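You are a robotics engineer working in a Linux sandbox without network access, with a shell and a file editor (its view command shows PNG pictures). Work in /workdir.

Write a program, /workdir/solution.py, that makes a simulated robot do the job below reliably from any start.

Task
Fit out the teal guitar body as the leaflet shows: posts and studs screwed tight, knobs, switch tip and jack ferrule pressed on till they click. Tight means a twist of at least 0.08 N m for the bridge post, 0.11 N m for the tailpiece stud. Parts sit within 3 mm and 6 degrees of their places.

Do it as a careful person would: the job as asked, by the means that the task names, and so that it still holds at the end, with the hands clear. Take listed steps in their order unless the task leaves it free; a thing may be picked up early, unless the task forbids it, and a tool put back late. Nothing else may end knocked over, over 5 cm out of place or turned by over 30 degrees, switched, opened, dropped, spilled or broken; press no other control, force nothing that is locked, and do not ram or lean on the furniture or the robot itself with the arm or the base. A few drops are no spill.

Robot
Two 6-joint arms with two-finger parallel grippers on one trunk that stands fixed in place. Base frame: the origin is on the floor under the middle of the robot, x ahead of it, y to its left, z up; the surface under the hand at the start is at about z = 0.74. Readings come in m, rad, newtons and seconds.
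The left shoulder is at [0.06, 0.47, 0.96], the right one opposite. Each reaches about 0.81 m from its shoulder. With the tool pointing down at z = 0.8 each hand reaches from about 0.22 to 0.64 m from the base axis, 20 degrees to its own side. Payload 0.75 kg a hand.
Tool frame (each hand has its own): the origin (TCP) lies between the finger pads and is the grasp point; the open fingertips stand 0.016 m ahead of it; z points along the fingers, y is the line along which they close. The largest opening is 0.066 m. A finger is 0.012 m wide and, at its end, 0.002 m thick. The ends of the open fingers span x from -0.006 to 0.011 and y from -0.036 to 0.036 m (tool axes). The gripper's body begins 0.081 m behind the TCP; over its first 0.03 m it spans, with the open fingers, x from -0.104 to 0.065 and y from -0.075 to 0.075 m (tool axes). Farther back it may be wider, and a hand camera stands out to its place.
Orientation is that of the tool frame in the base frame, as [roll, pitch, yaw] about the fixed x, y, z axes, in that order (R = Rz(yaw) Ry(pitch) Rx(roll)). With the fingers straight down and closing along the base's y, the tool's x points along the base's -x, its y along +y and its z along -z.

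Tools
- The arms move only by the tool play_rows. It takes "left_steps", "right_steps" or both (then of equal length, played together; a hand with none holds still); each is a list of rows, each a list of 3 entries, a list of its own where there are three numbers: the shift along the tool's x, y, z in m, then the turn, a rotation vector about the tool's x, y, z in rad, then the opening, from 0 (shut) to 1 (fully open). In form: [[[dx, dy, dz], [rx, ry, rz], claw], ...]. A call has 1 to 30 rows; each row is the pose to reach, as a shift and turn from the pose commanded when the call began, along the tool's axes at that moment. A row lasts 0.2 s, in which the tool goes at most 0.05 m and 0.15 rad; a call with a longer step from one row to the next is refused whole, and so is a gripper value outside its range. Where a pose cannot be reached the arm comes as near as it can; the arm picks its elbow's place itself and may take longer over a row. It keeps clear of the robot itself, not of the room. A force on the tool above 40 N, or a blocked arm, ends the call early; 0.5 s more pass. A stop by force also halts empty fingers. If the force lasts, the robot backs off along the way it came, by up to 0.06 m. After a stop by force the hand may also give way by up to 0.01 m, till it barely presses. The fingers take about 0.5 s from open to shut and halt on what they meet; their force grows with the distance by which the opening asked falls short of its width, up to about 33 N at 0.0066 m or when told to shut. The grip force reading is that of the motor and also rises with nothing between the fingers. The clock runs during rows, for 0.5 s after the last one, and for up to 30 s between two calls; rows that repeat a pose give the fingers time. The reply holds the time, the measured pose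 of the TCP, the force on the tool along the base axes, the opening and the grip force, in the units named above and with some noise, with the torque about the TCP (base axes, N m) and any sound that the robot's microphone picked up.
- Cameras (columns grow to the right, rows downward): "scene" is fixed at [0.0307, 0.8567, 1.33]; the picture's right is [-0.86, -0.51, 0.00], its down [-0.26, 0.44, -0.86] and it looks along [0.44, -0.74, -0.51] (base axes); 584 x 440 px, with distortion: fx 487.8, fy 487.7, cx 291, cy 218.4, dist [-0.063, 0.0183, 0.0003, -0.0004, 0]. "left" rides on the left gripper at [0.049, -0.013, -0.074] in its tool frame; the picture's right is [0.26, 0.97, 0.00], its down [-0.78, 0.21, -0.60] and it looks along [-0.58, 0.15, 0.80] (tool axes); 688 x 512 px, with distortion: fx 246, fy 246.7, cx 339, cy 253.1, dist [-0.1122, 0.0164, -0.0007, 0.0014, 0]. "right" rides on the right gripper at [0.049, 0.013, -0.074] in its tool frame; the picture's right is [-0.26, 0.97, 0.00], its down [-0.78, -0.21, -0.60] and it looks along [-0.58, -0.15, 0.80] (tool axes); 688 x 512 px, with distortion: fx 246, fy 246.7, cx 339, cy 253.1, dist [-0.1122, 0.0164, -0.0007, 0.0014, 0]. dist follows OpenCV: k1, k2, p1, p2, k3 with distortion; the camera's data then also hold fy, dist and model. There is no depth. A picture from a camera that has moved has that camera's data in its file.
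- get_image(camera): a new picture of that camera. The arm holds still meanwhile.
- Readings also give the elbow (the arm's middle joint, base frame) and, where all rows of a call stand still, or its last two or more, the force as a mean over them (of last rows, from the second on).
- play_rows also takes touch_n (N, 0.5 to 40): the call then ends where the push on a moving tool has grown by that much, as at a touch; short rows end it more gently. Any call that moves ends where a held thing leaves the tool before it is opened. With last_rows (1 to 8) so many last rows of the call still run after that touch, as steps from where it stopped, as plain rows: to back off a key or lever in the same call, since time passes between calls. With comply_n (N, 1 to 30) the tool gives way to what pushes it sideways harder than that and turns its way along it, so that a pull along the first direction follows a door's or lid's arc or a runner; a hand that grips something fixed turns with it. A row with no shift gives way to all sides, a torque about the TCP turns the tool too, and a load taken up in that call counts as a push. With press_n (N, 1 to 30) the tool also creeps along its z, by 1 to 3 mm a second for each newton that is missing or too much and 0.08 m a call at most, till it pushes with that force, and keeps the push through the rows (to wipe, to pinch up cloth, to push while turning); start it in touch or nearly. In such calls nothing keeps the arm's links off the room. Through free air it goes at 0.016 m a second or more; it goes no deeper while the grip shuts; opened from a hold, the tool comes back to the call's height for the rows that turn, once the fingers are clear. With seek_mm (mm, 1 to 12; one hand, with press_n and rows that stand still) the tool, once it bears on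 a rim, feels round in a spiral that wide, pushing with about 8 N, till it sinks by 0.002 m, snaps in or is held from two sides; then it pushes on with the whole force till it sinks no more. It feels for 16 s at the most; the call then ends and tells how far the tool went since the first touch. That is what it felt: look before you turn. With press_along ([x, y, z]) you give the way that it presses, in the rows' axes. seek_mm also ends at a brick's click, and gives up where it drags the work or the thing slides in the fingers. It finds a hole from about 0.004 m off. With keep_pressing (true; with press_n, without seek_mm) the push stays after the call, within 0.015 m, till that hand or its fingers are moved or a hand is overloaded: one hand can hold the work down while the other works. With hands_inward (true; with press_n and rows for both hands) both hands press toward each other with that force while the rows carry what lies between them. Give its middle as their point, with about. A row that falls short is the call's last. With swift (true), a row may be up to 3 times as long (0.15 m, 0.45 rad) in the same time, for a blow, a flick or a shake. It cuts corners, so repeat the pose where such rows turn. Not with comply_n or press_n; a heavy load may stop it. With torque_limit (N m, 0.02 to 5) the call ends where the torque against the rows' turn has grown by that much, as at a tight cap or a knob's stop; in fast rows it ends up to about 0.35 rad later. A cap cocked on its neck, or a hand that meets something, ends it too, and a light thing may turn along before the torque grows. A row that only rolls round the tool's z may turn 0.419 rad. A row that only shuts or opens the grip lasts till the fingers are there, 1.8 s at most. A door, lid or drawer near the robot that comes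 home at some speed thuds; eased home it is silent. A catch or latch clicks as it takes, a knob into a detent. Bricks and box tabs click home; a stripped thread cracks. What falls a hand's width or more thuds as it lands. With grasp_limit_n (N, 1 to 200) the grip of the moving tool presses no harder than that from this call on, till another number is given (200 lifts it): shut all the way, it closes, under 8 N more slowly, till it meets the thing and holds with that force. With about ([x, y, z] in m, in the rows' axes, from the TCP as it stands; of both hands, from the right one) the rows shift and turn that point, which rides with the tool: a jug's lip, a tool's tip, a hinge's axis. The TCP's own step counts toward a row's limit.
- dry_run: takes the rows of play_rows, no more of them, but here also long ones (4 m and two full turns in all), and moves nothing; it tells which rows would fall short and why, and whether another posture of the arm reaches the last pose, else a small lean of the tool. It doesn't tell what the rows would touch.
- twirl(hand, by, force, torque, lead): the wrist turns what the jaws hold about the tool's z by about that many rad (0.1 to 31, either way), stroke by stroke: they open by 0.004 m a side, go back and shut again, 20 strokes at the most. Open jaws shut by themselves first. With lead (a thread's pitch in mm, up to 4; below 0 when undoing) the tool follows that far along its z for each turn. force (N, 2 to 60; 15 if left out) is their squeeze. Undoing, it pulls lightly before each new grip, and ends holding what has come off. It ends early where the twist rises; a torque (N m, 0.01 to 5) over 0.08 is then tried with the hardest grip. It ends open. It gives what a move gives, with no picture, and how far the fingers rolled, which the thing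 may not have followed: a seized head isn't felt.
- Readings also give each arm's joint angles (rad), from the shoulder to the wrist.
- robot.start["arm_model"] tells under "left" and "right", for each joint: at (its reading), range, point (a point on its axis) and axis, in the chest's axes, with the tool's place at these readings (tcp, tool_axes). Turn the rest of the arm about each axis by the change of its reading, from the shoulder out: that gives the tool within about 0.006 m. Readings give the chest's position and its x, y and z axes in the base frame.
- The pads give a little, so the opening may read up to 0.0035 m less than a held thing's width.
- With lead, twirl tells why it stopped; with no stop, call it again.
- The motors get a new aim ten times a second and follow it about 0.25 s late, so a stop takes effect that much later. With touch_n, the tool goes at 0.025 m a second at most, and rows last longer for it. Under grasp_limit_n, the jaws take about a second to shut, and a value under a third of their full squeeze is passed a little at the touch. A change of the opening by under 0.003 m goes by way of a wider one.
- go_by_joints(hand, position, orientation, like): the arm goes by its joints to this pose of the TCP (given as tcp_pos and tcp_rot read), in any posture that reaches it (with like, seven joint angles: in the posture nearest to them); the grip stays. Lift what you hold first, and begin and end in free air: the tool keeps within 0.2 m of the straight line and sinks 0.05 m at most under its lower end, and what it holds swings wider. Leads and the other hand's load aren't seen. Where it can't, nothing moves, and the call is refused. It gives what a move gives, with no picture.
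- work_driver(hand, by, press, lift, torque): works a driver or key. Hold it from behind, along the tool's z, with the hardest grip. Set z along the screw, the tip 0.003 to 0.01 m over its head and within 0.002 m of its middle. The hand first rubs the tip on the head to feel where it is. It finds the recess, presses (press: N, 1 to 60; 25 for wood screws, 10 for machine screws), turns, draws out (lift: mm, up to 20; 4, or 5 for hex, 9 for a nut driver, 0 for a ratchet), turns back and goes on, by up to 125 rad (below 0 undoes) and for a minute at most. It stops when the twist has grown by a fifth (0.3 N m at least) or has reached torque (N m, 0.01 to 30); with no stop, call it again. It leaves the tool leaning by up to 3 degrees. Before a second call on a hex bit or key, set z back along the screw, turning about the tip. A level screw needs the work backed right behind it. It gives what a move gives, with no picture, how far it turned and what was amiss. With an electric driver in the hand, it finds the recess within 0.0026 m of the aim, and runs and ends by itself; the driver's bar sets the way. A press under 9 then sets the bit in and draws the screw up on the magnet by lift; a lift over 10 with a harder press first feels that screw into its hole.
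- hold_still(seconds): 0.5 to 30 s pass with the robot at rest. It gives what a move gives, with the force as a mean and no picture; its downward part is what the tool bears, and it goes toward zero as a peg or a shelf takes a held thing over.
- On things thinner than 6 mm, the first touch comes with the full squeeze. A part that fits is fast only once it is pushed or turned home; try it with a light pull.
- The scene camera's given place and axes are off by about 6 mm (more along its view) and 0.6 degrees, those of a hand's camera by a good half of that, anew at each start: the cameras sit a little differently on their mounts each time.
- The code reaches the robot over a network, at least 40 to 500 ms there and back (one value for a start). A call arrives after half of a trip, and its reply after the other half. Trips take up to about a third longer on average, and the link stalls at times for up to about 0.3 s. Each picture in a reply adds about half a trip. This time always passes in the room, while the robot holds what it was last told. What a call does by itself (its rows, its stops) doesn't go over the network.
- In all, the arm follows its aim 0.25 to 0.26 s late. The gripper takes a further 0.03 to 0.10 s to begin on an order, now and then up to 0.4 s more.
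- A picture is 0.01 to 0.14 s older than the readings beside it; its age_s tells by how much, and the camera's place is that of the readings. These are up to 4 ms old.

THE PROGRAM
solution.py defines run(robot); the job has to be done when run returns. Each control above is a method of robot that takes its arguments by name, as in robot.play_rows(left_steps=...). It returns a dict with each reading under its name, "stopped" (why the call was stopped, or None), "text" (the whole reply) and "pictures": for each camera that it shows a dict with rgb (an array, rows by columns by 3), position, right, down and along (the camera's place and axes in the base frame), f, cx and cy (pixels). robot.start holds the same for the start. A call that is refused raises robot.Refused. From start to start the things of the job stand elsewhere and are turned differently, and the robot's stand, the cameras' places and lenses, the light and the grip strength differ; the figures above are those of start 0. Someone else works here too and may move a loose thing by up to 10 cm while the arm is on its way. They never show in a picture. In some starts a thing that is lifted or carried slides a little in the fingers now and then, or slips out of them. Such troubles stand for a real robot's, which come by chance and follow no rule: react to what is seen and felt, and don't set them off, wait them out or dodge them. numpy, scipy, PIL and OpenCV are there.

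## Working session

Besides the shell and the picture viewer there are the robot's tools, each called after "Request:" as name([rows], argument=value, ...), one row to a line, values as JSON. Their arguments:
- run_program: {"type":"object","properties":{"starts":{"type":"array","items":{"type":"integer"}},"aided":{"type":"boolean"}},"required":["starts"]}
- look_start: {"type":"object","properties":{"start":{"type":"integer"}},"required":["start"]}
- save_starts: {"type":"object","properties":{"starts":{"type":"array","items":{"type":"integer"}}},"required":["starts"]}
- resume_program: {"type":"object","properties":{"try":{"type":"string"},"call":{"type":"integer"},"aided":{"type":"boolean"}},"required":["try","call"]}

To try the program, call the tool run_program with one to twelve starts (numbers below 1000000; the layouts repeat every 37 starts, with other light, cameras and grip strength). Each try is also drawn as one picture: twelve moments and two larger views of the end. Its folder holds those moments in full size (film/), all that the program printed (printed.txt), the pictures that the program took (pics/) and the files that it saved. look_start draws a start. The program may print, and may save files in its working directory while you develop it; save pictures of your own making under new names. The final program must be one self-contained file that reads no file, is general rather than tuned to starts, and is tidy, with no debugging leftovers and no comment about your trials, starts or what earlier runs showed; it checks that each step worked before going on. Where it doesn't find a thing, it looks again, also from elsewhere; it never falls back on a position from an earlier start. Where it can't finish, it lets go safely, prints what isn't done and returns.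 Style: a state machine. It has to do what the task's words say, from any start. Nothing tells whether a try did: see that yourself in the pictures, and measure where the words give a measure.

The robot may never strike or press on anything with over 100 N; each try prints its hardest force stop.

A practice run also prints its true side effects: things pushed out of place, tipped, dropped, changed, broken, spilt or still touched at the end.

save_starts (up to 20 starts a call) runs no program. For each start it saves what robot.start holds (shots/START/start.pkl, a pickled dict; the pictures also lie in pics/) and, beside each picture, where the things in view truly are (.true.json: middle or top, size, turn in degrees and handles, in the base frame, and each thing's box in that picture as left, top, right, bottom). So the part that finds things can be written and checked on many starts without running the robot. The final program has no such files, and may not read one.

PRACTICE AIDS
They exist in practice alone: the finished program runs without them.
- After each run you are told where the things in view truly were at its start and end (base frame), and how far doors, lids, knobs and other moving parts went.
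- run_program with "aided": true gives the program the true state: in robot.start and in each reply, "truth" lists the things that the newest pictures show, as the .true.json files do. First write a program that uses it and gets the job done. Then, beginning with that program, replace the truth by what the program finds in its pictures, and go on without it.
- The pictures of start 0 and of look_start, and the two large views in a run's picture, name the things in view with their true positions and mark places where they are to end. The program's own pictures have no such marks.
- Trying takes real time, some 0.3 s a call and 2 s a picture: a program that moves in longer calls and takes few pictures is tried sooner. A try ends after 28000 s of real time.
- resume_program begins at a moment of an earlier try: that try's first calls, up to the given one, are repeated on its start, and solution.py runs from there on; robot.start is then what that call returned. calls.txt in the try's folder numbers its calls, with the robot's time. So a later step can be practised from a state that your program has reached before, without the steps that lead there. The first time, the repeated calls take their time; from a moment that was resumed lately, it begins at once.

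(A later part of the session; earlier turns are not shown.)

```bash
cd /workdir/dev; cat src/h_job.py
```

```text
# ---------------------------------------------------------------- a part in the hand

class Load:
    """A part and the hand that holds it, or is about to, on the way down to a target.

    The target is a pose of the part in the body's frame, the hold its pose in the tool's frame.
    Heights are those of the part's base over the target, in mm.
    """

    def __init__(self, bench, arm, part, hold):
        self.bench, self.arm, self.part, self.hold = bench, arm, part, hold
        self.target, self.way = np.eye(4), UP
        self.offset, self.anchor, self.gap = np.zeros(6), np.zeros(3), 0.0

    def lost(self):
        self.part.pose = self.arm.pose @ self.hold
        return self.arm.gap < max(1.5 * MM, min(self.gap - 6 * MM, 0.6 * self.gap))

    def goal(self, height):
        return shifted(self.bench.body @ self.target @ inverse(self.hold), self.way * height * MM)

    def error(self):
        """The twist from the target to the part's base, with the level shift taken from the way down."""
        twist = -self.arm.miss(self.goal(0), self.hold[:3, 3])
        twist[:2] -= self.way[:2] * twist[2]
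        return twist

    def height(self):
        return self.error()[2] / MM

    def off_centre(self):
        """How far the part's ends lie beside their places, in mm."""
        error, kind = self.error(), self.part.kind
        return (norm(error[:2]) + abs(error[5]) * kind.radius * 0.8 * bool(kind.period)) / MM

    def overhang(self):
        """How many mm the fingertips reach below the part's base."""
        return -apply(inverse(self.hold), hand_points(self.arm.gap))[:, 2].min() / MM

    def sway(self, tool):
        """The lean that leaves the wrist over its anchor. The big joints stick, so the wrist does the fine work."""
        shift = self.anchor - self.arm.linkage.wrist(tool)
        return np.cross(UP, shift - self.way * shift[2]) / 0.22

    def head_for(self, target):
        self.target, self.offset = target, np.zeros(6)
        self.anchor = self.arm.linkage.wrist(self.goal(0))

    def hover(self, height, relief, points, margin):
        self.head_for(self.target)
        return self.arm.travel(self.goal(height), relief, points, margin)

    def command(self, height, push=0.0, aside=0.0):
        base = apply(self.goal(height), self.hold[:3, 3])
        twist = self.offset + aside
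        twist[3:5] = self.sway(twisted(self.goal(height), twist, base))[:2]
        return self.arm.aim(twisted(self.goal(height), twist, base), push)

    def sink(self, height, push=0.0):
        return self.arm.slide(self.command(height, push), step=4 * MM)

    def line_up(self, *heights):
        for height in heights:
            self.sink(height)
            self.offset -= (self.error() - np.eye(6)[2] * height * MM) * (0.7, 0.7, 0.5, 0, 0, 0.7)
            self.offset = np.clip(self.offset, -0.008, 0.008)

    def settle(self, height, level, low, high):
        """Comes to rest in free air, within so many mm beside, below and above a height, or as near as it can."""
        for slack in np.arange(1, 2, 0.1):
            if self.height() < height - low * slack:
                self.arm.rise(9 * MM, 6 * MM)
            self.line_up(*(height + above for above in (9, 4) if self.height() > height + above + 2))
            self.line_up(height + (high - low) / 2 + 0.3)
            if self.off_centre() < level * slack and -low * slack < self.height() - height < high * slack:
                return True
            if self.arm.reading("contact_force")[2] > 18:
                self.offset[2] = 0
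                self.sink(self.height() + 0.5)
                break
        return False

    def stir(self, top, bottom, radius, push):
        """Bears down while the aim goes round a small circle, beginning on the shoulder's side."""
        x, y, _ = -self.arm.linkage.wrist(self.arm.pose)
        kind, count = self.part.kind, max(6, int(4 * radius))
        circle = np.zeros((count + 1, 6))
        circle[:-1, :3] = around(radius * MM, count) @ rot_z(np.arctan2(y, x) - 2).T
        circle[:-1, 5] = bool(kind.period) * 0.3 * radius * MM / kind.radius * np.sin(np.arange(count) * np.pi / 2)
        heights = np.maximum(top + (bottom - top) * np.arange(1, count + 2) / 5, bottom)
        self.arm.slide(*(self.command(height, push, aside) for height, aside in zip(heights, circle)))

    def feel_in(self, top, bottom):
        """Feels for the seat in growing circles; tells whether the part has sunk to the bottom height."""
        for n, radius in enumerate((1.1, 1.9, 2.7, 3.5)):
            self.stir(bottom if n else top, bottom - 0.5, radius, min(1 + n, 3))
            if self.height() < bottom:
                return True
            self.offset -= 0.4 * self.error() * (1, 1, 0, 0, 0, 1)
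        return False

    def work_down(self, bottom, slack):
        """Lets a part that has found its seat slide down; tells whether it has come near the bottom."""
        stalls = 0
        while not self.arm.clicked and self.height() > bottom + 0.5 and stalls < (1 if self.height() < bottom + slack else 3):
            before = self.height()
            self.stir(before, max(before - 5, bottom - 0.3), 1.1 + 0.9 * stalls, 2.5 + stalls)
            stalls += self.height() > before - 0.7
            self.offset -= 0.4 * self.error() * (1, 1, 0, 0, 0, 1)
        return self.arm.clicked or self.height() < bottom + slack and self.off_centre() < 3

    def inspect(self):
        """Looks how the part lies in the fingers; tells whether it was seen there."""
        arm, kind = self.arm, self.part.kind
        self.part.pose = arm.pose @ self.hold
        shot = self.bench.look(arm)
        tool, pinch = arm.pose, apply(arm.pose, PAD_END)
        firm = looseness((1.5, 0.3, 0.15), (0.2, 0.2, 1.5), tool[:3, :3])
        fit = fit_shape([shot], kind.shape, tool @ self.hold, firm, pivot=pinch)
        slipped = search_shape([shot], kind.shape, fit.pose, looseness((2.5, 0.5, 2.5), (0.7, 7, 2), tool[:3, :3]),
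                               0.85 * kind.support, 40, pinch)
        change = twist_between(fit.pose, slipped.pose)
        if slipped.support > fit.support + 0.05 and (norm(change[:3]) > 3 * MM or norm(change[3:]) > 0.04):
            fit = slipped
        if fit.support > 0.55 * kind.support:
            self.hold, self.part.pose = inverse(tool) @ fit.pose, fit.pose
        return fit.support > 0.55 * kind.support

    def let_go(self, bearing=0.0):
        arm, kind = self.arm, self.part.kind
        self.part.pose = tidied(kind, arm.pose @ self.hold)
        arm.slide(arm.aim(arm.pose, sinking=bearing))
        arm.grip(max(arm.gap, 0 if kind.period else 2 * kind.radius - MM) + SPARE)
        arm.rise(30 * MM, 8 * MM, way_out(arm.pose))


class Screw(Load):
    """A screw that stands in its bushing, and the hand that turns it by rolling its wrist."""

    BRISK, STEADY, SLOW = 0.41, 0.1, 0.025      # rad in a row

    def __init__(self, bench, part):
        self.thread, self.home, seat = part.step.thread, part.step.home, bench.body @ part.step.seat()
        self.level, self.opening = (part.pose - bench.body)[2, 3] / MM, self.thread.grip.width * MM + 8 * MM
        self.angle_left = 2 * np.pi * (self.level - self.home) / self.thread.pitch
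        self.stalls = self.slips = 0    # how often it has stopped a hard stroke, and let one slip
        pinch = apply(seat, np.array(self.thread.grip.point) * MM)
        arm, tool = bench.reach(pinch)
        tool = tool @ frame(-FINGERTIP * UP)
        rolls = np.arange(-2.7, 2.71, 0.05)
        tools = np.array([tool @ spun(roll) for roll in rolls - arm.joints(tool)[5]])
        points, relief = hand_points(self.opening), bench.relief(but=part)
        dips = pinch[2] - (tools[:, 2, :3] @ points.T + tools[:, 2, 3:]).min(1)
        fine = (dips < max(2.2 * MM, dips.min() + 1.9 * MM)) & (relief.cost(points, tools) < Route.HOPELESS)
        runs = np.flatnonzero(np.diff(np.r_[0, fine, 0])).reshape(-1, 2)
        first, last = max(runs, key=np.ptp, default=(40, 68))
        super().__init__(bench, arm, part, inverse(tools[first]) @ seat)
        self.target, self.on_axis = part.step.seat(0), self.hold
        self.span, self.dip = rolls[last - 1] - rolls[first], dips[first:last].max() / MM

    def centre(self):
        """Puts the open fingers round the screw, with the arm's weight off them."""
        if self.off_centre() > 1.5 or not -1.0 < self.height() - self.level < 1.6:
            self.settle(self.level, 1.0, 0.6, 1.4)
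            self.sink(self.level, -3)

    def stroke(self, angle, pace, squeeze, torque):
        """Turns the screw by an angle, or till it resists with the torque; tells whether it did.

        Only a plain roll can be brisk, but its axis runs near the edge of the pads, which would walk off
        a tight screw. A slow stroke therefore turns about the line from the wrist to the middle of the pads.
        """
        arm, brisk = self.arm, pace == self.BRISK
        slant = 0 if brisk else FINGER_OFFSET / (arm.linkage.HAND + FINGERTIP)
        self.hold, axis = twisted(self.on_axis, np.eye(6)[4] * slant, -arm.linkage.HAND * UP), rot_y(slant) @ UP
        self.centre()
        start = arm.joints()[5]
        stop = arm.roll(min(angle, self.span), axis, 0, pace, grasp_limit_n=squeeze, torque_limit=torque)
        turned, self.gap = arm.joints()[5] - start, arm.gap
        if not self.gripped():
            return False
        self.angle_left -= turned
        self.level = self.home + max(0, self.angle_left) / (2 * np.pi) * self.thread.pitch
        self.part.pose = self.bench.body @ self.part.step.seat(self.level)
        if self.height() - self.dip < self.home - 1.5:
            arm.grip(self.opening, grasp_limit_n=200)
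            arm.rise(6 * MM, 6 * MM)
        arm.roll(-turned, axis, self.opening, max(pace, 0.145), grasp_limit_n=200)
        return "torque" in stop

    def gripped(self):
        return abs(self.gap / MM - self.thread.grip.width) < 5

    def near_home(self):
        return self.angle_left < 4.5

    def tight(self):
        """Even a hard grip slips only at more than the due twist."""
        return 3 * self.stalls + 2 * self.slips > 4


# ---------------------------------------------------------------- the job

class State(Enum):
    SURVEY = auto()
    NEXT_STEP = auto()
    SEARCH = auto()
    SCRUTINISE = auto()
    PLAN = auto()
    APPROACH = auto()
    TAKE = auto()
    CARRY = auto()
    SET_DOWN = auto()
    INSERT = auto()
    PRESS = auto()
    PUSH_HOME = auto()
    REACH_SCREW = auto()
    RUN_DOWN = auto()
    TIGHTEN = auto()
    VERIFY = auto()
    WITHDRAW = auto()
    END = auto()


class Job:
    """The state machine. Each state is the method of its name, which returns the next state."""

    MOST_GRASPS, MOST_INSERTIONS, MOST_FASTENINGS = 16, 4, 4
    AREAS = np.array(list(product((0.32, 0.46, 0.6), (-0.47, -0.24, 0, 0.26, 0.52))))

    def __init__(self, robot):
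        self.robot, self.bench = robot, Bench(robot)
        self.arm = self.bench.arms[1]
        self.step = self.part = self.route = self.grasp = self.load = None
        self.areas, self.suspects, self.fumbles = [], [], []
        self.grasps, self.insertions, self.fastenings = Counter(), 0, 0

    def run(self, state=State.SURVEY):
        while state is not State.END:
            try:
                state = getattr(self, state.name.lower())()
            except self.robot.Refused as refusal:
                print(f"The robot refused a move: {refusal}")
                state = State.END if state is State.WITHDRAW else State.WITHDRAW
        for step in self.steps_left():
            print(f"Not done: the {step.kind.name}.")

    def steps_left(self):
        return [step for step in LEAFLET if not any(part.step is step and part.fast for part in self.bench.parts)]

    def park(self, arm):
        if arm.pose[2, 3] < FACE + 70 * MM:
            arm.rise(FACE + 90 * MM - arm.pose[2, 3], 40 * MM)
        arm.swing(arm.over((0.32, 0.38 * arm.side, 0.94)))

    def use(self, arm):
        if self.arm is not arm:
            self.park(self.arm)
        self.arm = arm

    def view(self, point, yaw=None, lean=0.0, **options):
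        self.arm.swing(self.arm.over(point, yaw, lean))
        self.arm.call("hold_still", seconds=0.5)
        return self.bench.look(self.arm, **options)

    def view_of(self, spot, height, yaw=None):
        """A shot from over a spot and clear of everything, with the hand leaning as far as the reach demands."""
        arm, point = self.arm, spot + height * UP
        lean = np.clip((norm((point - arm.linkage.shoulder)[:2]) - 0.56) / arm.linkage.HAND, 0, 0.7)
        overlap = self.bench.relief().overlap(hand_points(arm.opening), arm.over(point, yaw, lean)[None])[0]
        point = point + UP * max(0, overlap + 15 * MM)
        arm.rise(max(0, min(point[2], FACE + 90 * MM) - arm.pose[2, 3]), 30 * MM)
        return self.view(point, yaw, lean)

    def calibrate(self, arm):
        """Finds the hand's camera and the arm's errors; returns the shots of the body."""
        side = arm.side
        for x, y in ((0.5, 0.4), (0.42, 0.25), (0.56, 0.5)):
            arm.swing(arm.over((x, y * side, 0.92)))
            if arm.find_mount():
                break
        for x, y in ((0.36, 0.11), (0.4, 0.06), (0.36, 0.2)):
            arm.swing(arm.over((x, 0.03 + y * side, 0.98)))
            if self.bench.find_body(arm):
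                y = np.clip((self.bench.body[1, 3] - 0.05) * side + 0.08, 0.05, 0.3) * side
                return [self.view(point, yaw * side, reaches=(9, 6, 4, 3, 2, 1.5))
                        for point, yaw in (((0.44, y, 0.93), -1.5), ((0.42, y, 0.9), 0.6))]
        return []

    def survey(self):
        """Each arm in turn finds the body, and then the parts on its side."""
        bench, overview = self.bench, []
        for arm in bench.arms:
            self.use(arm)
            body_shots = self.calibrate(arm)
            if not body_shots:
                print("The guitar body was not found.")
                return State.WITHDRAW
            shots = [self.view((x, 0.36 * arm.side, 0.94), lean=lean)
                     for x, lean in ((0.32, 0), (0.44, 0), (0.56, 0), (0.65, 0.35))]
            overview += body_shots + shots[2:]
            shots = [shot.without([apply(bench.body, BODY.rim * MM)], 1) for shot in shots + body_shots]
            patch = Patch((0.22, min(0, 0.66 * arm.side)), (0.82, max(0.05, 0.72 * arm.side)))
            for kinds in bench.SIDES[arm.name]:
                bench.gather(shots, patch, kinds)
                if GUARD in kinds and not bench.missing(GUARD):
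                    bench.fixtures += TRAY.solids(bench.parts[-1].pose)
        bench.add_leaflet(overview)
        return State.NEXT_STEP

    def next_step(self):
        """Takes the steps in their order. Both screws of a pair are put in before either is turned."""
        steps = self.steps_left()
        if not steps:
            return State.WITHDRAW
< truncated lines 316-318 >
...= seated.get(self.step), 0
        if not self.part:
            return State.PLAN
        return State.REACH_SCREW if self.step.thread else self.miss_part()

    def search_from(self, spot):
        self.areas = [spot, *sorted(self.AREAS, key=lambda area: norm(area - spot))]
        return State.SEARCH

    def miss_part(self):
        """Forgets a part that is not, or may not be, as it was."""
        self.bench.parts.remove(self.part)
        return self.search_from(self.part.middle[:2])

    def note_mishap(self):
        """The tailpiece lies loose till its studs are in, so it has to be checked again after a mishap with one."""
        for part in self.bench.parts:
            if part.kind is TAILPIECE and self.step.kind is STUD:
                part.fast = False

    def get_over(self, spot):
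        """Opens and lifts the hand, and changes to the other one if the spot is on its side."""
        self.arm.opening = FULL_GAP
        self.arm.rise(max(0, FACE + 90 * MM - self.arm.pose[2, 3]), 30 * MM)
        if spot[1] * self.arm.side < -0.03:
            self.use(self.bench.arms[int(spot[1] < 0)])
            self.arm.grip(FULL_GAP)

    def search(self):
        """Looks for the step's part in the next area."""
        if not self.areas:
            print(f"No {self.step.kind.name} was found.")
            return State.WITHDRAW
        spot = self.areas.pop(0)
        self.get_over(spot)
        shots = [self.view_of((np.clip(spot[0], 0.3, 0.6) + dx, spot[1] + dy, TABLE), 0.18)
                 for dx, dy in ((-0.01, -0.05), (-0.02, 0.05), (0.07, 0.05), (0.08, -0.05))]
        self.suspects = self.bench.suspects(shots, Patch(spot - 0.18, spot + 0.18), self.step.kind)
        return State.SCRUTINISE if self.suspects else State.SEARCH

    def scrutinise(self):
        """Looks at the likeliest suspect from close by and from three sides, to tell which way up it lies."""
        bench, kind = self.bench, self.step.kind
        part = Part(kind, tidied(kind, self.suspects[0].pose), sure=True)
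        near = [norm(apply(fit.pose, kind.middle) - part.middle) < kind.radius + 10 * MM for fit in self.suspects]
        guesses = [fit.pose for fit, close in zip(self.suspects, near) if close][:25]
        guesses += [part.pose @ twisted(np.eye(4), np.eye(6)[4] * np.radians(turn), kind.middle) for turn in range(0, 360, 30)]
        self.suspects = [fit for fit, close in zip(self.suspects, near) if not close][:10]
        bench.parts.append(part)
        self.get_over(part.middle)
        shots = [self.view_of(part.middle, height, yaw) for height, yaw in ((0.11, None), (0.06, -1.3), (0.06, 1.3))]
        bench.parts.remove(part)
        fits = bench.weigh(shots, kind, guesses, 3.6)
        if not fits:
            return State.SCRUTINISE if self.suspects else State.SEARCH
        bench.parts.append(replace(part, pose=tidied(kind, fits[0].pose)))
        return State.PLAN

    def plan(self):
        """Chooses a part for the step, the arm and the grasp."""
        if self.steps_left()[0].kind is not self.step.kind:
            return State.NEXT_STEP
        loose = [part for part in self.bench.parts if part.kind is self.step.kind and not part.step]
        if not loose:
            left = any(self.step.kind in kinds for kinds in Bench.SIDES["left"])
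            return self.search_from(np.array([0.46, 0.4 if left else -0.35]))
        self.part = min(loose, key=lambda part: apart(part.pose, self.bench.body @ self.step.seat()))
        if self.part.sure and self.step.standing(inverse(self.bench.body) @ self.part.pose) < self.step.leeway:
            self.part.sure = False
            return State.VERIFY
        self.route = Route(self.bench, self.part, self.step)
        arm, self.grasp, cost = self.route.first_grasp(self.fumbles)
        self.grasps[self.step] += 1
        if self.grasps[self.step] > self.MOST_GRASPS or cost == np.inf:
            print(f"The {self.step.kind.name} could not be brought to its place.")
            return State.WITHDRAW
        self.load = Load(self.bench, arm, self.part, inverse(self.grasp.tool))
        self.use(arm)
        return State.APPROACH

    def approach(self):
        """Brings the open hand over the part and looks whether it is still there."""
        self.arm.opening = min(FULL_GAP, self.grasp.width + 24 * MM)
        self.hover_over_part()
        return State.TAKE if self.bench.confirm(self.bench.look(self.arm), self.part) else self.miss_part()

    def hover_over_part(self):
        load, part = self.load, self.part
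        load.target = inverse(self.bench.body) @ part.pose
        load.way = way_out(load.goal(0))
        clearance = part.top - apply(load.goal(0), hand_points(self.arm.opening))[:, 2].min()
        load.hover(clearance / MM + 16, self.bench.relief(), hand_points(self.arm.opening), 22 * MM)

    def take(self):
        arm, load, part, width = self.arm, self.load, self.part, self.grasp.width
        arm.opening = min(FULL_GAP, width + SPARE)
        load.target = inverse(self.bench.body) @ part.pose
        if norm(load.sway(load.goal(0))) > 0.012:
            self.hover_over_part()
        settled = load.settle(0, 1.0, 1.3, 1.1)
        planned, load.hold = load.hold, inverse(arm.pose) @ part.pose
        arm.grip(0, grasp_limit_n=200)
        load.gap, self.insertions = arm.gap, 0
        if abs(arm.gap + MM - width) > (3 if self.grasp.seats else 8) * MM or arm.gap < 3 * MM:
            self.fumbles.append(part.pose @ inverse(planned))
            if part.sure and settled and arm.gap < 3 * MM and self.grasps[self.step] > 3:
                self.bench.decoys.append(copy(part))
            arm.grip(width + SPARE)
            arm.rise(40 * MM, way=load.way)
            return self.miss_part()
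        load.way, part.sure = UP, False
        load.hold[1, 3] -= apply(load.hold @ inverse(planned), PAD_END)[1] + self.grasp.aside
        if part.kind is TAILPIECE and any(other.kind is STUD and other.step for other in self.bench.parts):
            load.head_for(min(self.step.seat(0) @ part.kind.turns, key=lambda seat: norm(seat - load.target)))
            return State.INSERT     # it hangs on one stud, and is slid back rather than lifted
        return State.CARRY

    def carry(self):
        """Brings the part over its seat or a place to set it down, and looks at it there."""
        arm, load, route, step = self.arm, self.load, self.route, self.step
        for _ in range(3):
            start = arm.pose
            place, pose = route.destination(arm, load.hold, self.grasp.seats and self.insertions < self.MOST_INSERTIONS)
            seating = place is route.seat
            load.target = (step.seat(0) if seating else inverse(self.bench.body) @ place.pose) @ pose
            points = apply(load.hold, np.r_[step.kind.shape.corners, step.kind.filling[:80]])
            clear = route.relief.depths(points, load.goal(0)[None])[0, 0] / MM + 7
            points, margin = np.r_[points, hand_points(arm.gap)], 14 * MM + 0.3 * step.kind.radius
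            arrived = load.hover(max(clear, 9 + seating * step.entry), route.relief, points, margin)
            back = (start - arm.pose)[:3, 3]
            if load.lost():
                self.note_mishap()
                self.part.pose = shifted(self.part.pose, back * min(1, 0.08 / (norm(back) + MM)))
                return self.miss_part()
            if not arrived and norm(back[:2]) < 30 * MM:    # it is caught where it was taken
                arm.slide(arm.aim(shifted(arm.pose, back * UP)), step=5 * MM)
                load.let_go()
                return self.miss_part()
            load.inspect()
            if norm(load.sway(load.goal(0))) < 0.015 and load.off_centre() < 6:
                break
        return State.INSERT if seating else State.SET_DOWN

    def set_down(self):
        """Sets the part down for a new grip. One that can't be held upright is left to topple."""
        load, part = self.load, self.part
        load.line_up(5, 2)
        for height in (-0.7, -1.7, -3):
            load.sink(height)
            if load.height() < 0.7:
                break
        height = load.height()
        load.let_go()
        part.pose = shifted(part.pose, -UP * height * MM)
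        return State.PLAN if tilt_of(part.pose) < 0.1 else self.miss_part()

    def insert(self):
        load, step = self.load, self.step
        self.insertions, self.arm.clicked = self.insertions + 1, False
        load.line_up(step.entry + 5, step.entry + 2)
        if step.fixing is Fixing.LAID:
            for _ in range(8):
                load.sink(-0.5, 0.5)
                if load.off_centre() < 0.6:
                    break
                load.offset -= 0.6 * load.error() * (1, 1, 0, 0, 0, 1)
            entered = load.off_centre() < 0.6
        else:
            bottom = max(step.thread.start if step.thread else step.home, load.overhang())
            slack = {Fixing.SCREWED: -0.28 * bottom, Fixing.GUIDED: 2.5, Fixing.PRESSED: 4.5}[step.fixing]
            patience = 0.7 + 0.3 * self.insertions
            entered = (load.feel_in(step.entry, max(step.entry - 2.2 / patience ** 2, bottom + 0.7))
                       and load.work_down(bottom, slack * patience))
        if not entered:
            self.note_mishap()
        if not entered and not load.lost():
            self.arm.rise((step.entry + 12 - load.height()) * MM, 6 * MM)
            return State.CARRY
        return State.PRESS if step.fixing is Fixing.PRESSED and not load.lost() else self.leave_in_seat()

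    def leave_in_seat(self):
        step = self.step
        self.load.let_go(bearing=0.5 * (step.fixing is Fixing.PRESSED))
        self.part.pose = self.bench.body @ step.seat(step.thread and step.thread.start)
        self.part.fast = step.fixing is Fixing.PRESSED and self.arm.clicked
        return State.VERIFY

    def press(self):
        """Presses the part on as it is held, no harder than the fingers can bear. It may click before it is quite home."""
        for push in (6, 9, 12):
            if not self.arm.clicked or self.load.height() > self.step.home + push / 12:
                self.load.sink(self.load.height() - 0.5, push)
        return self.leave_in_seat()

    def push_home(self):
        """Presses on the part's top with the shut fingertips till it clicks."""
        step, seat = self.step, self.bench.body @ self.step.seat()
        arm, tool = self.bench.reach(apply(seat, step.kind.height * UP))
        self.use(arm)
        self.load = load = Load(self.bench, arm, self.part, frame(PAD_END) @ inverse(tool) @ seat)
        load.target, arm.clicked = step.seat(0), self.part.fast
        arm.grip(0)
        load.hover(step.home + 14, self.bench.relief(), hand_points(0), 10 * MM)
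        load.line_up(step.home + 8, step.home + 5)
        for push in (2, 7, 12, 18, 24):
            if not arm.clicked or push < 15:
                load.sink(min(load.height(), step.home) - 0.5, push)
        arm.rise(30 * MM)
        self.part.fast = arm.clicked
        return State.VERIFY

    def reach_screw(self):
        self.load = screw = Screw(self.bench, self.part)
        self.use(screw.arm)
        screw.arm.opening = screw.opening
        screw.hover(screw.level + 24, self.bench.relief(), hand_points(screw.opening), 16 * MM)
        self.bench.look(screw.arm)
        return State.RUN_DOWN

    def run_down(self):
        """One stroke with a light grip: long and brisk while the screw is surely far from home."""
        screw = self.load
        if screw.near_home() or self.fastenings > 1:
            resisted = screw.stroke(1.7, Screw.STEADY, 21, 0.07)
        else:
            resisted = screw.stroke(screw.angle_left - 3.2, Screw.BRISK, 13, 0.07)
        if not screw.gripped():
            return self.leave_screw()
        return State.TIGHTEN if resisted or screw.angle_left < -9 else State.RUN_DOWN

    def tighten(self):
        """One slow stroke with a hard grip, which stalls where the screw resists with more than its due twist."""
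        screw, due = self.load, self.step.thread.torque
        stalled = screw.stroke(0.6, Screw.SLOW, 300 * due, due + 0.045 - 0.0125 * screw.slips)
        screw.stalls += stalled
        screw.slips += not stalled and screw.gripped() and screw.near_home()
        if screw.tight() or not screw.gripped():
            return self.leave_screw()
        return State.TIGHTEN if stalled else State.RUN_DOWN

    def leave_screw(self):
        self.arm.grip(self.arm.gap + 4 * MM, grasp_limit_n=200)
        self.arm.rise(30 * MM)
        self.part.fast = self.load.tight()
        if self.part.fast:
            self.part.pose = self.bench.body @ self.step.seat()
        return State.VERIFY

    def verify(self):
        """Looks whether the part sits in its place, if need be from three sides."""
        arm, bench, part, step, kind = self.arm, self.bench, self.part, self.step, self.step.kind
        arm.grip(kind.grips[0].width * MM + 26 * MM)
        bench.calibration.loosen_body(1 * MM)
        shots = [bench.look(arm)]
        for turn in (-1.2, 1.2, None):
            fit = bench.examine(shots, part)
            standing = step.standing(inverse(bench.body) @ fit.pose)
            if fit.support > (0.72 if turn else 0.55) * kind.support and standing < step.leeway:
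                if step.thread and abs(fit.pose - part.pose)[2, 3] > 3 * MM:
                    part.pose, part.fast = bench.body @ step.seat(step.home + max(standing, 0)), False
                return self.fasten(standing)
            if turn:
                shots.append(self.view_of(part.middle, 0.06, turn))
        part.step, part.fast = None, False
        self.note_mishap()
        if fit.support < 0.95 * kind.support:
            return self.miss_part()
        part.pose = tidied(kind, fit.pose)
        return State.PLAN

    def fasten(self, standing):
        """Goes on from a part that sits in its seat, so many mm over its home."""
        part, step = self.part, self.step
        newly, part.step, self.fastenings = part.step is None, step, self.fastenings + 1
        part.fast = part.fast or step.fixing in (Fixing.LAID, Fixing.GUIDED)
        proud = newly and step.fixing is Fixing.PRESSED and standing > 3
        if part.fast and not proud or newly and step.thread:
            return State.NEXT_STEP
        if self.fastenings > self.MOST_FASTENINGS:
            print(f"The {step.kind.name} is in its place but could not be made fast.")
            return State.WITHDRAW
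        return State.REACH_SCREW if step.thread else State.PUSH_HOME

    def withdraw(self):
        """Lowers what the hand may still hold till it rests, lets go and gets clear."""
        arm = self.arm
        if arm.opening < MM and arm.gap > 3 * MM:
            arm.slide(shifted(arm.command, UP * (TABLE - arm.pose[2, 3])), step=5 * MM, touch_n=5)
            arm.grip(arm.gap + SPARE)
        self.park(arm)
        return State.END


def run(robot):
    Job(robot).run()
```

```bash
cd /workdir/dev; sed -n '/^STEP 12/,/#720/p' ../runs/023_start17/out.txt | cut -c1-260 | head -90
```

```text
STEP 12 switch washer #672 t1268
 PLAN #672 t1268
   plan left cost 4.8 gcost 0.0 lean 0 seats 1 [ 0.   0.  -1.3] places 18 width 33
 APPROACH #672 t1268
    travel#673 [1.7 0.2 0.8] gap 57.0
   fit#674 0.92 [ 0.4 -0.   0.   0.  -0.2  0. ]
 TAKE #674 t1272
    sink[9.] [-0.4 -0.6  9.4 -0.3] F [-3  0  3]
    sink[4.] [ 1.9 -0.   5.3  0.2] F [-1 -1  3]
    sink[0.2] [-0.2  0.1  0.5  0.2] F [-1  1  3]
    settled#677 True
    gap 31.7 27.7
 CARRY #678 t1277
   dest 0 [351.2  68.  785. ] tilt 0 lean 0 cost 0.1 stretch 0.501
    travel#679 [ 0.7  2.7 -1.4] gap 31.7
   cal#680 [ 0.1  0.3 -0.6]
   fit#680 0.72 [ 0.1 -0.  -0.3  0.7 -1.2  0.1]
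   inspect True [ 0.1  0.1 -0.  -0.1 -0.1 -0. ]
 SET_DOWN #680 t1282
    sink[5.] [-1.2 -2.   6.   0. ] F [ 0 -1  1]
    sink[2.] [-0.9 -1.4  3.1 -0. ] F [ 1 -2  3]
    sink[-0.7] [ 0.1 -1.3  1.8 -0.1] F [-4  4  8]
    sink[-1.7] [ 0.1 -1.3  1.8 -0.1] F [-5  6  8]
    sink[-3.] [ 0.2 -1.3  1.8 -0.3] F [-4  6  9]
 PLAN #688 t1290
   plan right cost 0.7 gcost 0.0 lean 12 seats 1 [ 1.8  3.1 -0.3] places 18 width 33
 APPROACH #690 t1294
    travel#691 [1.3 2.2 0.7] gap 57.0
   cal#692 [ 0.3 -0.3  0.3]
   fit#692 0.96 [ 0.8 -0.  -0.2  0.1 -0.1 -0. ]
 TAKE #692 t1298
    sink[9.] [-1.4 -1.5  7.9  0. ] F [-5 -8  2]
    sink[4.] [0.9 1.5 4.1 0.1] F [2 3 2]
    sink[0.2] [0.5 1.  2.9 0.2] F [ 0 -2  2]
    sink[0.2] [ 0.5  0.9  2.5 -0.3] F [-3 -5  4]
    sink[0.2] [ 0.6  0.8  2.5 -0.4] F [-3 -6  6]
    sink[0.2] [ 0.4  0.9  2.5 -0.3] F [ -4 -10   5]
    sink[0.2] [ 0.5  0.9  2.4 -0.2] F [0 1 7]
    sink[0.2] [0.5 1.1 2.4 0. ] F [1 0 9]
    sink[0.2] [0.6 1.  2.4 0. ] F [-1 -2  9]
    sink[0.2] [0.6 1.  2.4 0. ] F [4 7 9]
    sink[0.2] [0.6 1.1 2.4 0. ] F [ 3  6 10]
    sink[0.2] [0.1 0.  2.3 0. ] F [-2 -5  7]
    settled#704 False
   !#705 play_rows: heard: thud
    gap 0.0 21.6
 SEARCH #707 t1315
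   cal#714 [0.1 0.3 0.1]
   cal#718 [ 0.1 -0.   0.3]
   cal#722 [-0.  -0.2  0.4]
   cal#726 [ 0.1  0.1 -0. ]
   weigh#726 e4/0.49(255,35,766)t82 e4/0.50(255,62,767)t81 
 SCRUTINISE #726 t1336
   cal#731 [0.1 0.2 0.2]
   cal#735 [-0.2 -0.1  0.1]
   weigh#739  
 SCRUTINISE #739 t1378
   cal#744 [ 0.  -0.   0.3]
   cal#748 [-0.2  0.1  0.1]
   weigh#752  
 SEARCH #752 t1394
   cal#757 [0.1 0.1 0.3]
   cal#761 [ 0.1 -0.   0. ]
   cal#765 [-0.2  0.1  0.2]
   cal#769 [-0.   0.1  0.2]
   weigh#769  
 SEARCH #769 t1411
   cal#774 [-0.1 -0.1  0.2]
   cal#778 [-0.3 -0.1  0.4]
   cal#782 [-0.4  0.4 -0.1]
   cal#786 [-0.1  0.   0.2]
   weigh#786  
 SEARCH #786 t1451
   cal#791 [-0.  -0.   0.4]
   cal#799 [-0.1  0.5  0.4]
   cal#803 [0.1 0.1 0.4]
   weigh#803  
 SEARCH #803 t1494
   cal#808 [ 0.  -0.1  0.4]
   weigh#820  
 SEARCH #820 t1532
   cal#829 [-0.3 -0.3  0.3]
   weigh#837  
 SEARCH #837 t1573
   cal#848 [ 0.1  0.2 -0.3]
   cal#852 [-0.   0.5  0.1]
   weigh#856  
 SEARCH #856 t1611
   weigh#875 e7/0.65(712,155,756)t58 e7/0.62(725,225,748)t121 e4/0.55(610,128,799)t110 
 SCRUTINISE #875 t1654
```

```bash
cd /workdir/dev; cat src/g_plan.py
```

```text
# ---------------------------------------------------------------- the way of a part to its seat

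SPARE = 11 * MM     # by how much the fingers open beyond a part's width


@dataclass
class Grasp:
    tool: np.ndarray    # the tool's pose in the part's frame
    width: float
    cost: float
    seats: bool
    aside: float = 0.0  # how far the part lies off the middle of the open fingers


def grasp_on(kind, grip, pitch, roll=0.0, skew=0.0):
    """The tool leans about the line on which it closes by the pitch, and across it by the roll."""
    axes = rot_z(grip.heading + skew) @ rot_x(roll) @ rot_y(pitch) @ DOWN
    along_pad = FINGER_OFFSET - (kind.height < 4 * MM) * np.clip(20 * axes[2, 0], -3, 3) * MM
    tool = frame((np.array(grip.point) + 3 * UP) * MM, axes) @ frame((-along_pad, 0, 3 * MM - FINGERTIP))
    half = (grip.width * MM + SPARE) / 2
    lowest = apply(tool, PAD_END + list(product((-4.9 * MM, 4.9 * MM), (-half, half), [0])))[:, 2].min()
    floor = min(grip.point[2], 3) if roll else grip.point[2]
    tool = shifted(tool, UP * (floor * MM - lowest))
    bite = kind.height - apply(tool, PAD_END)[2] - abs(np.sin(roll)) * grip.width * MM / 2
    cost = grip.cost + 1.5 * bool(roll or skew) + 12 * (roll ** 2 + skew ** 2) + (np.inf if roll and bite < 3 * MM else 0)
    seats = grip.seats and not (roll or skew) and (abs(pitch) < 0.65 or bool(kind.waists))
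    return Grasp(tool, grip.width * MM, cost, seats)


def grasps_on(kind):
    slants = np.radians([0, -11, 11, -22, 22] if kind.period == np.pi else [0])
    choices = product(kind.grips, np.radians(np.arange(-48, 49, 4)), slants, slants)
    return [grasp for grasp in (grasp_on(kind, *choice) for choice in choices) if grasp.cost < np.inf]


def rescue_grasps(kind):
    """Grasps from all sides, for a part that has fallen over or is hemmed in."""
    middle, reaches = kind.middle[2] / MM, ((4, 0, 1), (1.5, 0, 4), (2.5, -4, 5), (2.5, 4, 5))
    for grip, pitch, (depth, aside, cost) in product(kind.grips, np.radians(np.arange(0, 360, 8)), reaches):
        pinches = [(*waist, 0) for waist in kind.waists or [(middle, grip.width)]] + [(middle, 2 * middle, np.pi / 2)]
        for rank, (height, width, side) in enumerate(pinches):
            tool = frame(np.array([*grip.point[:2], height]) * MM, rot_z(grip.heading) @ rot_x(side) @ rot_y(pitch) @ DOWN)
            tool = tool @ frame((-FINGER_OFFSET, 0, depth * MM - FINGERTIP))
            if not kind.shape.holds(apply(tool, hand_points(width * MM)), -1.6).any():
                yield Grasp(tool @ frame((0, -aside * MM, 0)), width * MM, cost + grip.cost + 3 * rank, False, aside * MM)


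def release(kind, grasp):
    """The pose on a floor in which a part is let go: as upright as the hand allows, unless it would topple back."""
    tool, width = grasp.tool, grasp.width
    if lean_of(tool) < np.pi / 4:
        return np.eye(4)
    axis, corners = np.cross(UP, tool[:3, 2] + 1e-6), kind.shape.corners
    turns = Rotation.from_rotvec(np.outer(lean_of(tool) + np.radians(np.arange(-45, 46, 3)), axis / norm(axis))).as_matrix()
    energies = -((corners - kind.filling.mean(0)) @ turns[:, 2].T).min(0)
    axes = turns[np.argmax(np.diff(energies, append=1) > 0)]
    lowest = (np.r_[corners, apply(tool, hand_points(width + SPARE))] @ axes[2]).min()
    return frame(-axes @ kind.middle * (1, 1, 0) - lowest * UP, axes)


HEADINGS = np.radians(np.arange(0, 360, 15))


@dataclass
class Place:
    """A pose of a part, the cost of setting it down there, and for each heading the further cost if it topples."""
    pose: np.ndarray
    cost: float = 0.0
    toppling: tuple = (0,) * len(HEADINGS)


class Route:
    """The places where a part can be set down and taken anew, each with the cost of going on from there."""

    REGRASP, HOPELESS = 4.0, 25.0
    # Where to set a part down, on which floor, how many spots to try, and the costs of standing or laying it there.
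    STAGES = [((0.37, 0), FACE, 3, 0, 30), ((0.37, 0), TABLE, 2, 3, 30),
              ((0.46, 0.36), TABLE, 2, 1, 5), ((0.46, -0.33), TABLE, 2, 1, 5)]

    def __init__(self, bench, part, step):
        self.bench, self.kind, self.relief = bench, part.kind, bench.relief(but=part)
        self.start, self.seat = Place(part.pose), Place(bench.body @ step.seat())
        self.stages, self.grasps = list(self.find_stages(part)), grasps_on(part.kind)
        seating = [grasp for grasp in self.grasps if grasp.seats]
        at_seat = self.costs(self.seat, seating)
        at_stages = np.array([self.costs(stage, seating) for stage in self.stages])
        retaking = at_stages + [grasp.cost for grasp in seating] + self.REGRASP
        self.onward = np.full(len(self.stages), np.inf)
        for _ in range(3):
            remainder = np.minimum(at_seat, (at_stages + self.onward[:, None, None]).min(0))
            self.onward = (retaking + remainder).min((1, 2)) + [stage.cost for stage in self.stages]
        if tilt_of(part.pose) > 0.1 or self.costs(self.start, self.grasps).min() > self.HOPELESS:
            self.grasps += rescue_grasps(part.kind)

    def find_stages(self, part):
        """Free level places: in the middle, where both hands reach, and roomy ones at the sides."""
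        body, kind = self.bench.body, self.kind
        spots = np.array(list(product(body[0, 3] + np.arange(-0.17, 0.1, 0.008), np.arange(-0.46, 0.46, 0.008), [0])))
        spots[:, 2] = self.bench.floors(spots)
        rough = self.bench.relief(but=part)
        for hollow in BODY.hollows:
            rough.add(apply(body, hollow) + 2 * MM * UP)
        footprint = np.r_[kind.filling[:60], np.concatenate(list(kind.shape.solids(np.eye(4))))] * (1, 1, 0)
        yaws = np.arange(0, kind.period or 0.1, np.pi / 6)
        for yaw, (anchor, floor, count, standing, laying) in product(yaws, self.STAGES):
            poses = np.array([frame(spot, rot_z(yaw)) for spot in spots[spots[:, 2] == floor]])
            poses = poses[rough.depths(footprint, poses)[:, 2] < 0.7 * MM]
            crowding = sum(rough.overlap(around(kind.radius + room, 24), poses) > MM for room in (0, 0.012, 0.024))
            distances = norm((poses[:, :2, 3] - anchor) * (0.6, 1), axis=1)
            near = poses[np.argsort(distances + 0.1 * abs(anchor[1]) * crowding)]
            for _ in range(count if kind.period else 2 * count):
                yield from (Place(pose, standing, laying + self.righting(pose)) for pose in near[:1])
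                near = near[norm(near[:, :2, 3] - near[:1, :2, 3], axis=1) > 30 * MM]

    def righting(self, pose):
        """For each heading, the cost of getting at the top end of a part that has toppled about that way."""
        tool = frame(8 * MM * UP, rot_y(np.pi / 4) @ rot_x(np.pi)) @ frame(-PAD_END)
        tools = np.array([frame(pose[:3, 3], rot_z(heading)) for heading in HEADINGS]) @ tool
        costs = np.min([arm.strain(tools) for arm in self.bench.arms], 0) + self.relief.cost(hand_points(0.03), tools)
        return gaussian_filter1d(np.minimum(costs, self.HOPELESS), 1.5, mode="wrap")

    def ease(self, arm, place, poses, tools, opening):
        """The cost of holding the part at each of an array of poses in the frame of a place."""
        poses = place.pose @ poses
        tools, headings = poses @ tools, np.arctan2(poses[..., 1, 2], poses[..., 0, 2])
        costs = arm.strain(tools) + 6 * lean_of(tools) ** 2 + 40 * tools[..., 2, 1] ** 2 * (not self.kind.period)
        costs += np.interp(headings, HEADINGS, place.toppling, period=2 * np.pi) * (poses[..., 2, 2] < np.cos(0.15))
        fine = (costs < np.inf) & (lean_of(tools) < 0.95)
        if fine.any():
            costs[fine] += self.relief.cost(hand_points(opening), tools[fine])
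        return np.where(fine, costs, np.inf)

    def costs(self, place, grasps, releases=None):
        """For each arm and grasp, the cost of holding the part at a place, or in its pose of release there."""
        poses = self.kind.turns[:, None] @ np.array(releases or [np.eye(4)] * len(grasps))
        tools, widths = np.array([grasp.tool for grasp in grasps]), np.array([grasp.width for grasp in grasps])
        costs = np.zeros((2, len(grasps)))
        for (n, arm), width in product(enumerate(self.bench.arms), set(widths)):
            these = widths == width
            costs[n, these] = self.ease(arm, place, poses[:, these], tools[these], width + SPARE).min(0)
        return costs

    def ways_on(self, grasps):
        """For the seat and each stage, for each arm and each grasp, the cost of the whole way by that place."""
        releases = [release(self.kind, grasp) for grasp in grasps]
        tilts = np.array([tilt_of(pose) for pose in releases])
        return np.array([self.costs(self.seat, grasps) + [0 if grasp.seats else np.inf for grasp in grasps]]
                        + [self.costs(stage, grasps, releases) + onward + 12 * tilts
                           for stage, onward in zip(self.stages, self.onward)])

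    def easiest(self, arm, place, grasp, pose=np.eye(4)):
        """The easiest to hold among the part's equal poses in the frame of a place."""
        poses = self.kind.turns @ pose
        return poses[self.ease(arm, place, poses, grasp.tool, grasp.width + SPARE).argmin()]

    def first_grasp(self, fumbles):
        """The arm and the grasp to begin with, unlike the tool poses that have failed, and the cost of the way."""
        taking = self.costs(self.start, self.grasps) + [grasp.cost for grasp in self.grasps]
        tools = self.start.pose @ self.kind.turns[:, None] @ np.array([grasp.tool for grasp in self.grasps])
        for fumble in fumbles:
            taking += 8 * np.maximum(0, 1 - norm((tools - fumble) * (2, 2, 2, 70), axis=(2, 3))).max(0)
        order = np.argsort(taking.min(0))
        handy = [n for rank, n in enumerate(order) if rank < 120 or self.grasps[n].seats]
        costs = taking[:, handy] + self.ways_on([self.grasps[n] for n in handy]).min(0)
        side, best = np.unravel_index(costs.argmin(), costs.shape)
        arm, grasp = self.bench.arms[side], self.grasps[handy[best]]
        return arm, replace(grasp, tool=self.easiest(arm, self.start, grasp) @ grasp.tool), costs.min()

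    def destination(self, arm, hold, seats):
        """The best place to which to bring the part as it is held, and its pose in the frame of that place."""
        grasp = Grasp(inverse(hold), arm.gap, 0, seats)
        best = self.ways_on([grasp])[:, self.bench.arms.index(arm), 0]
        if seats and best[0] <= best.min() + 1:
            return self.seat, self.easiest(arm, self.seat, grasp)
        stage = self.stages[best[1:].argmin()]
        return stage, self.easiest(arm, stage, grasp, release(self.kind, grasp))
```

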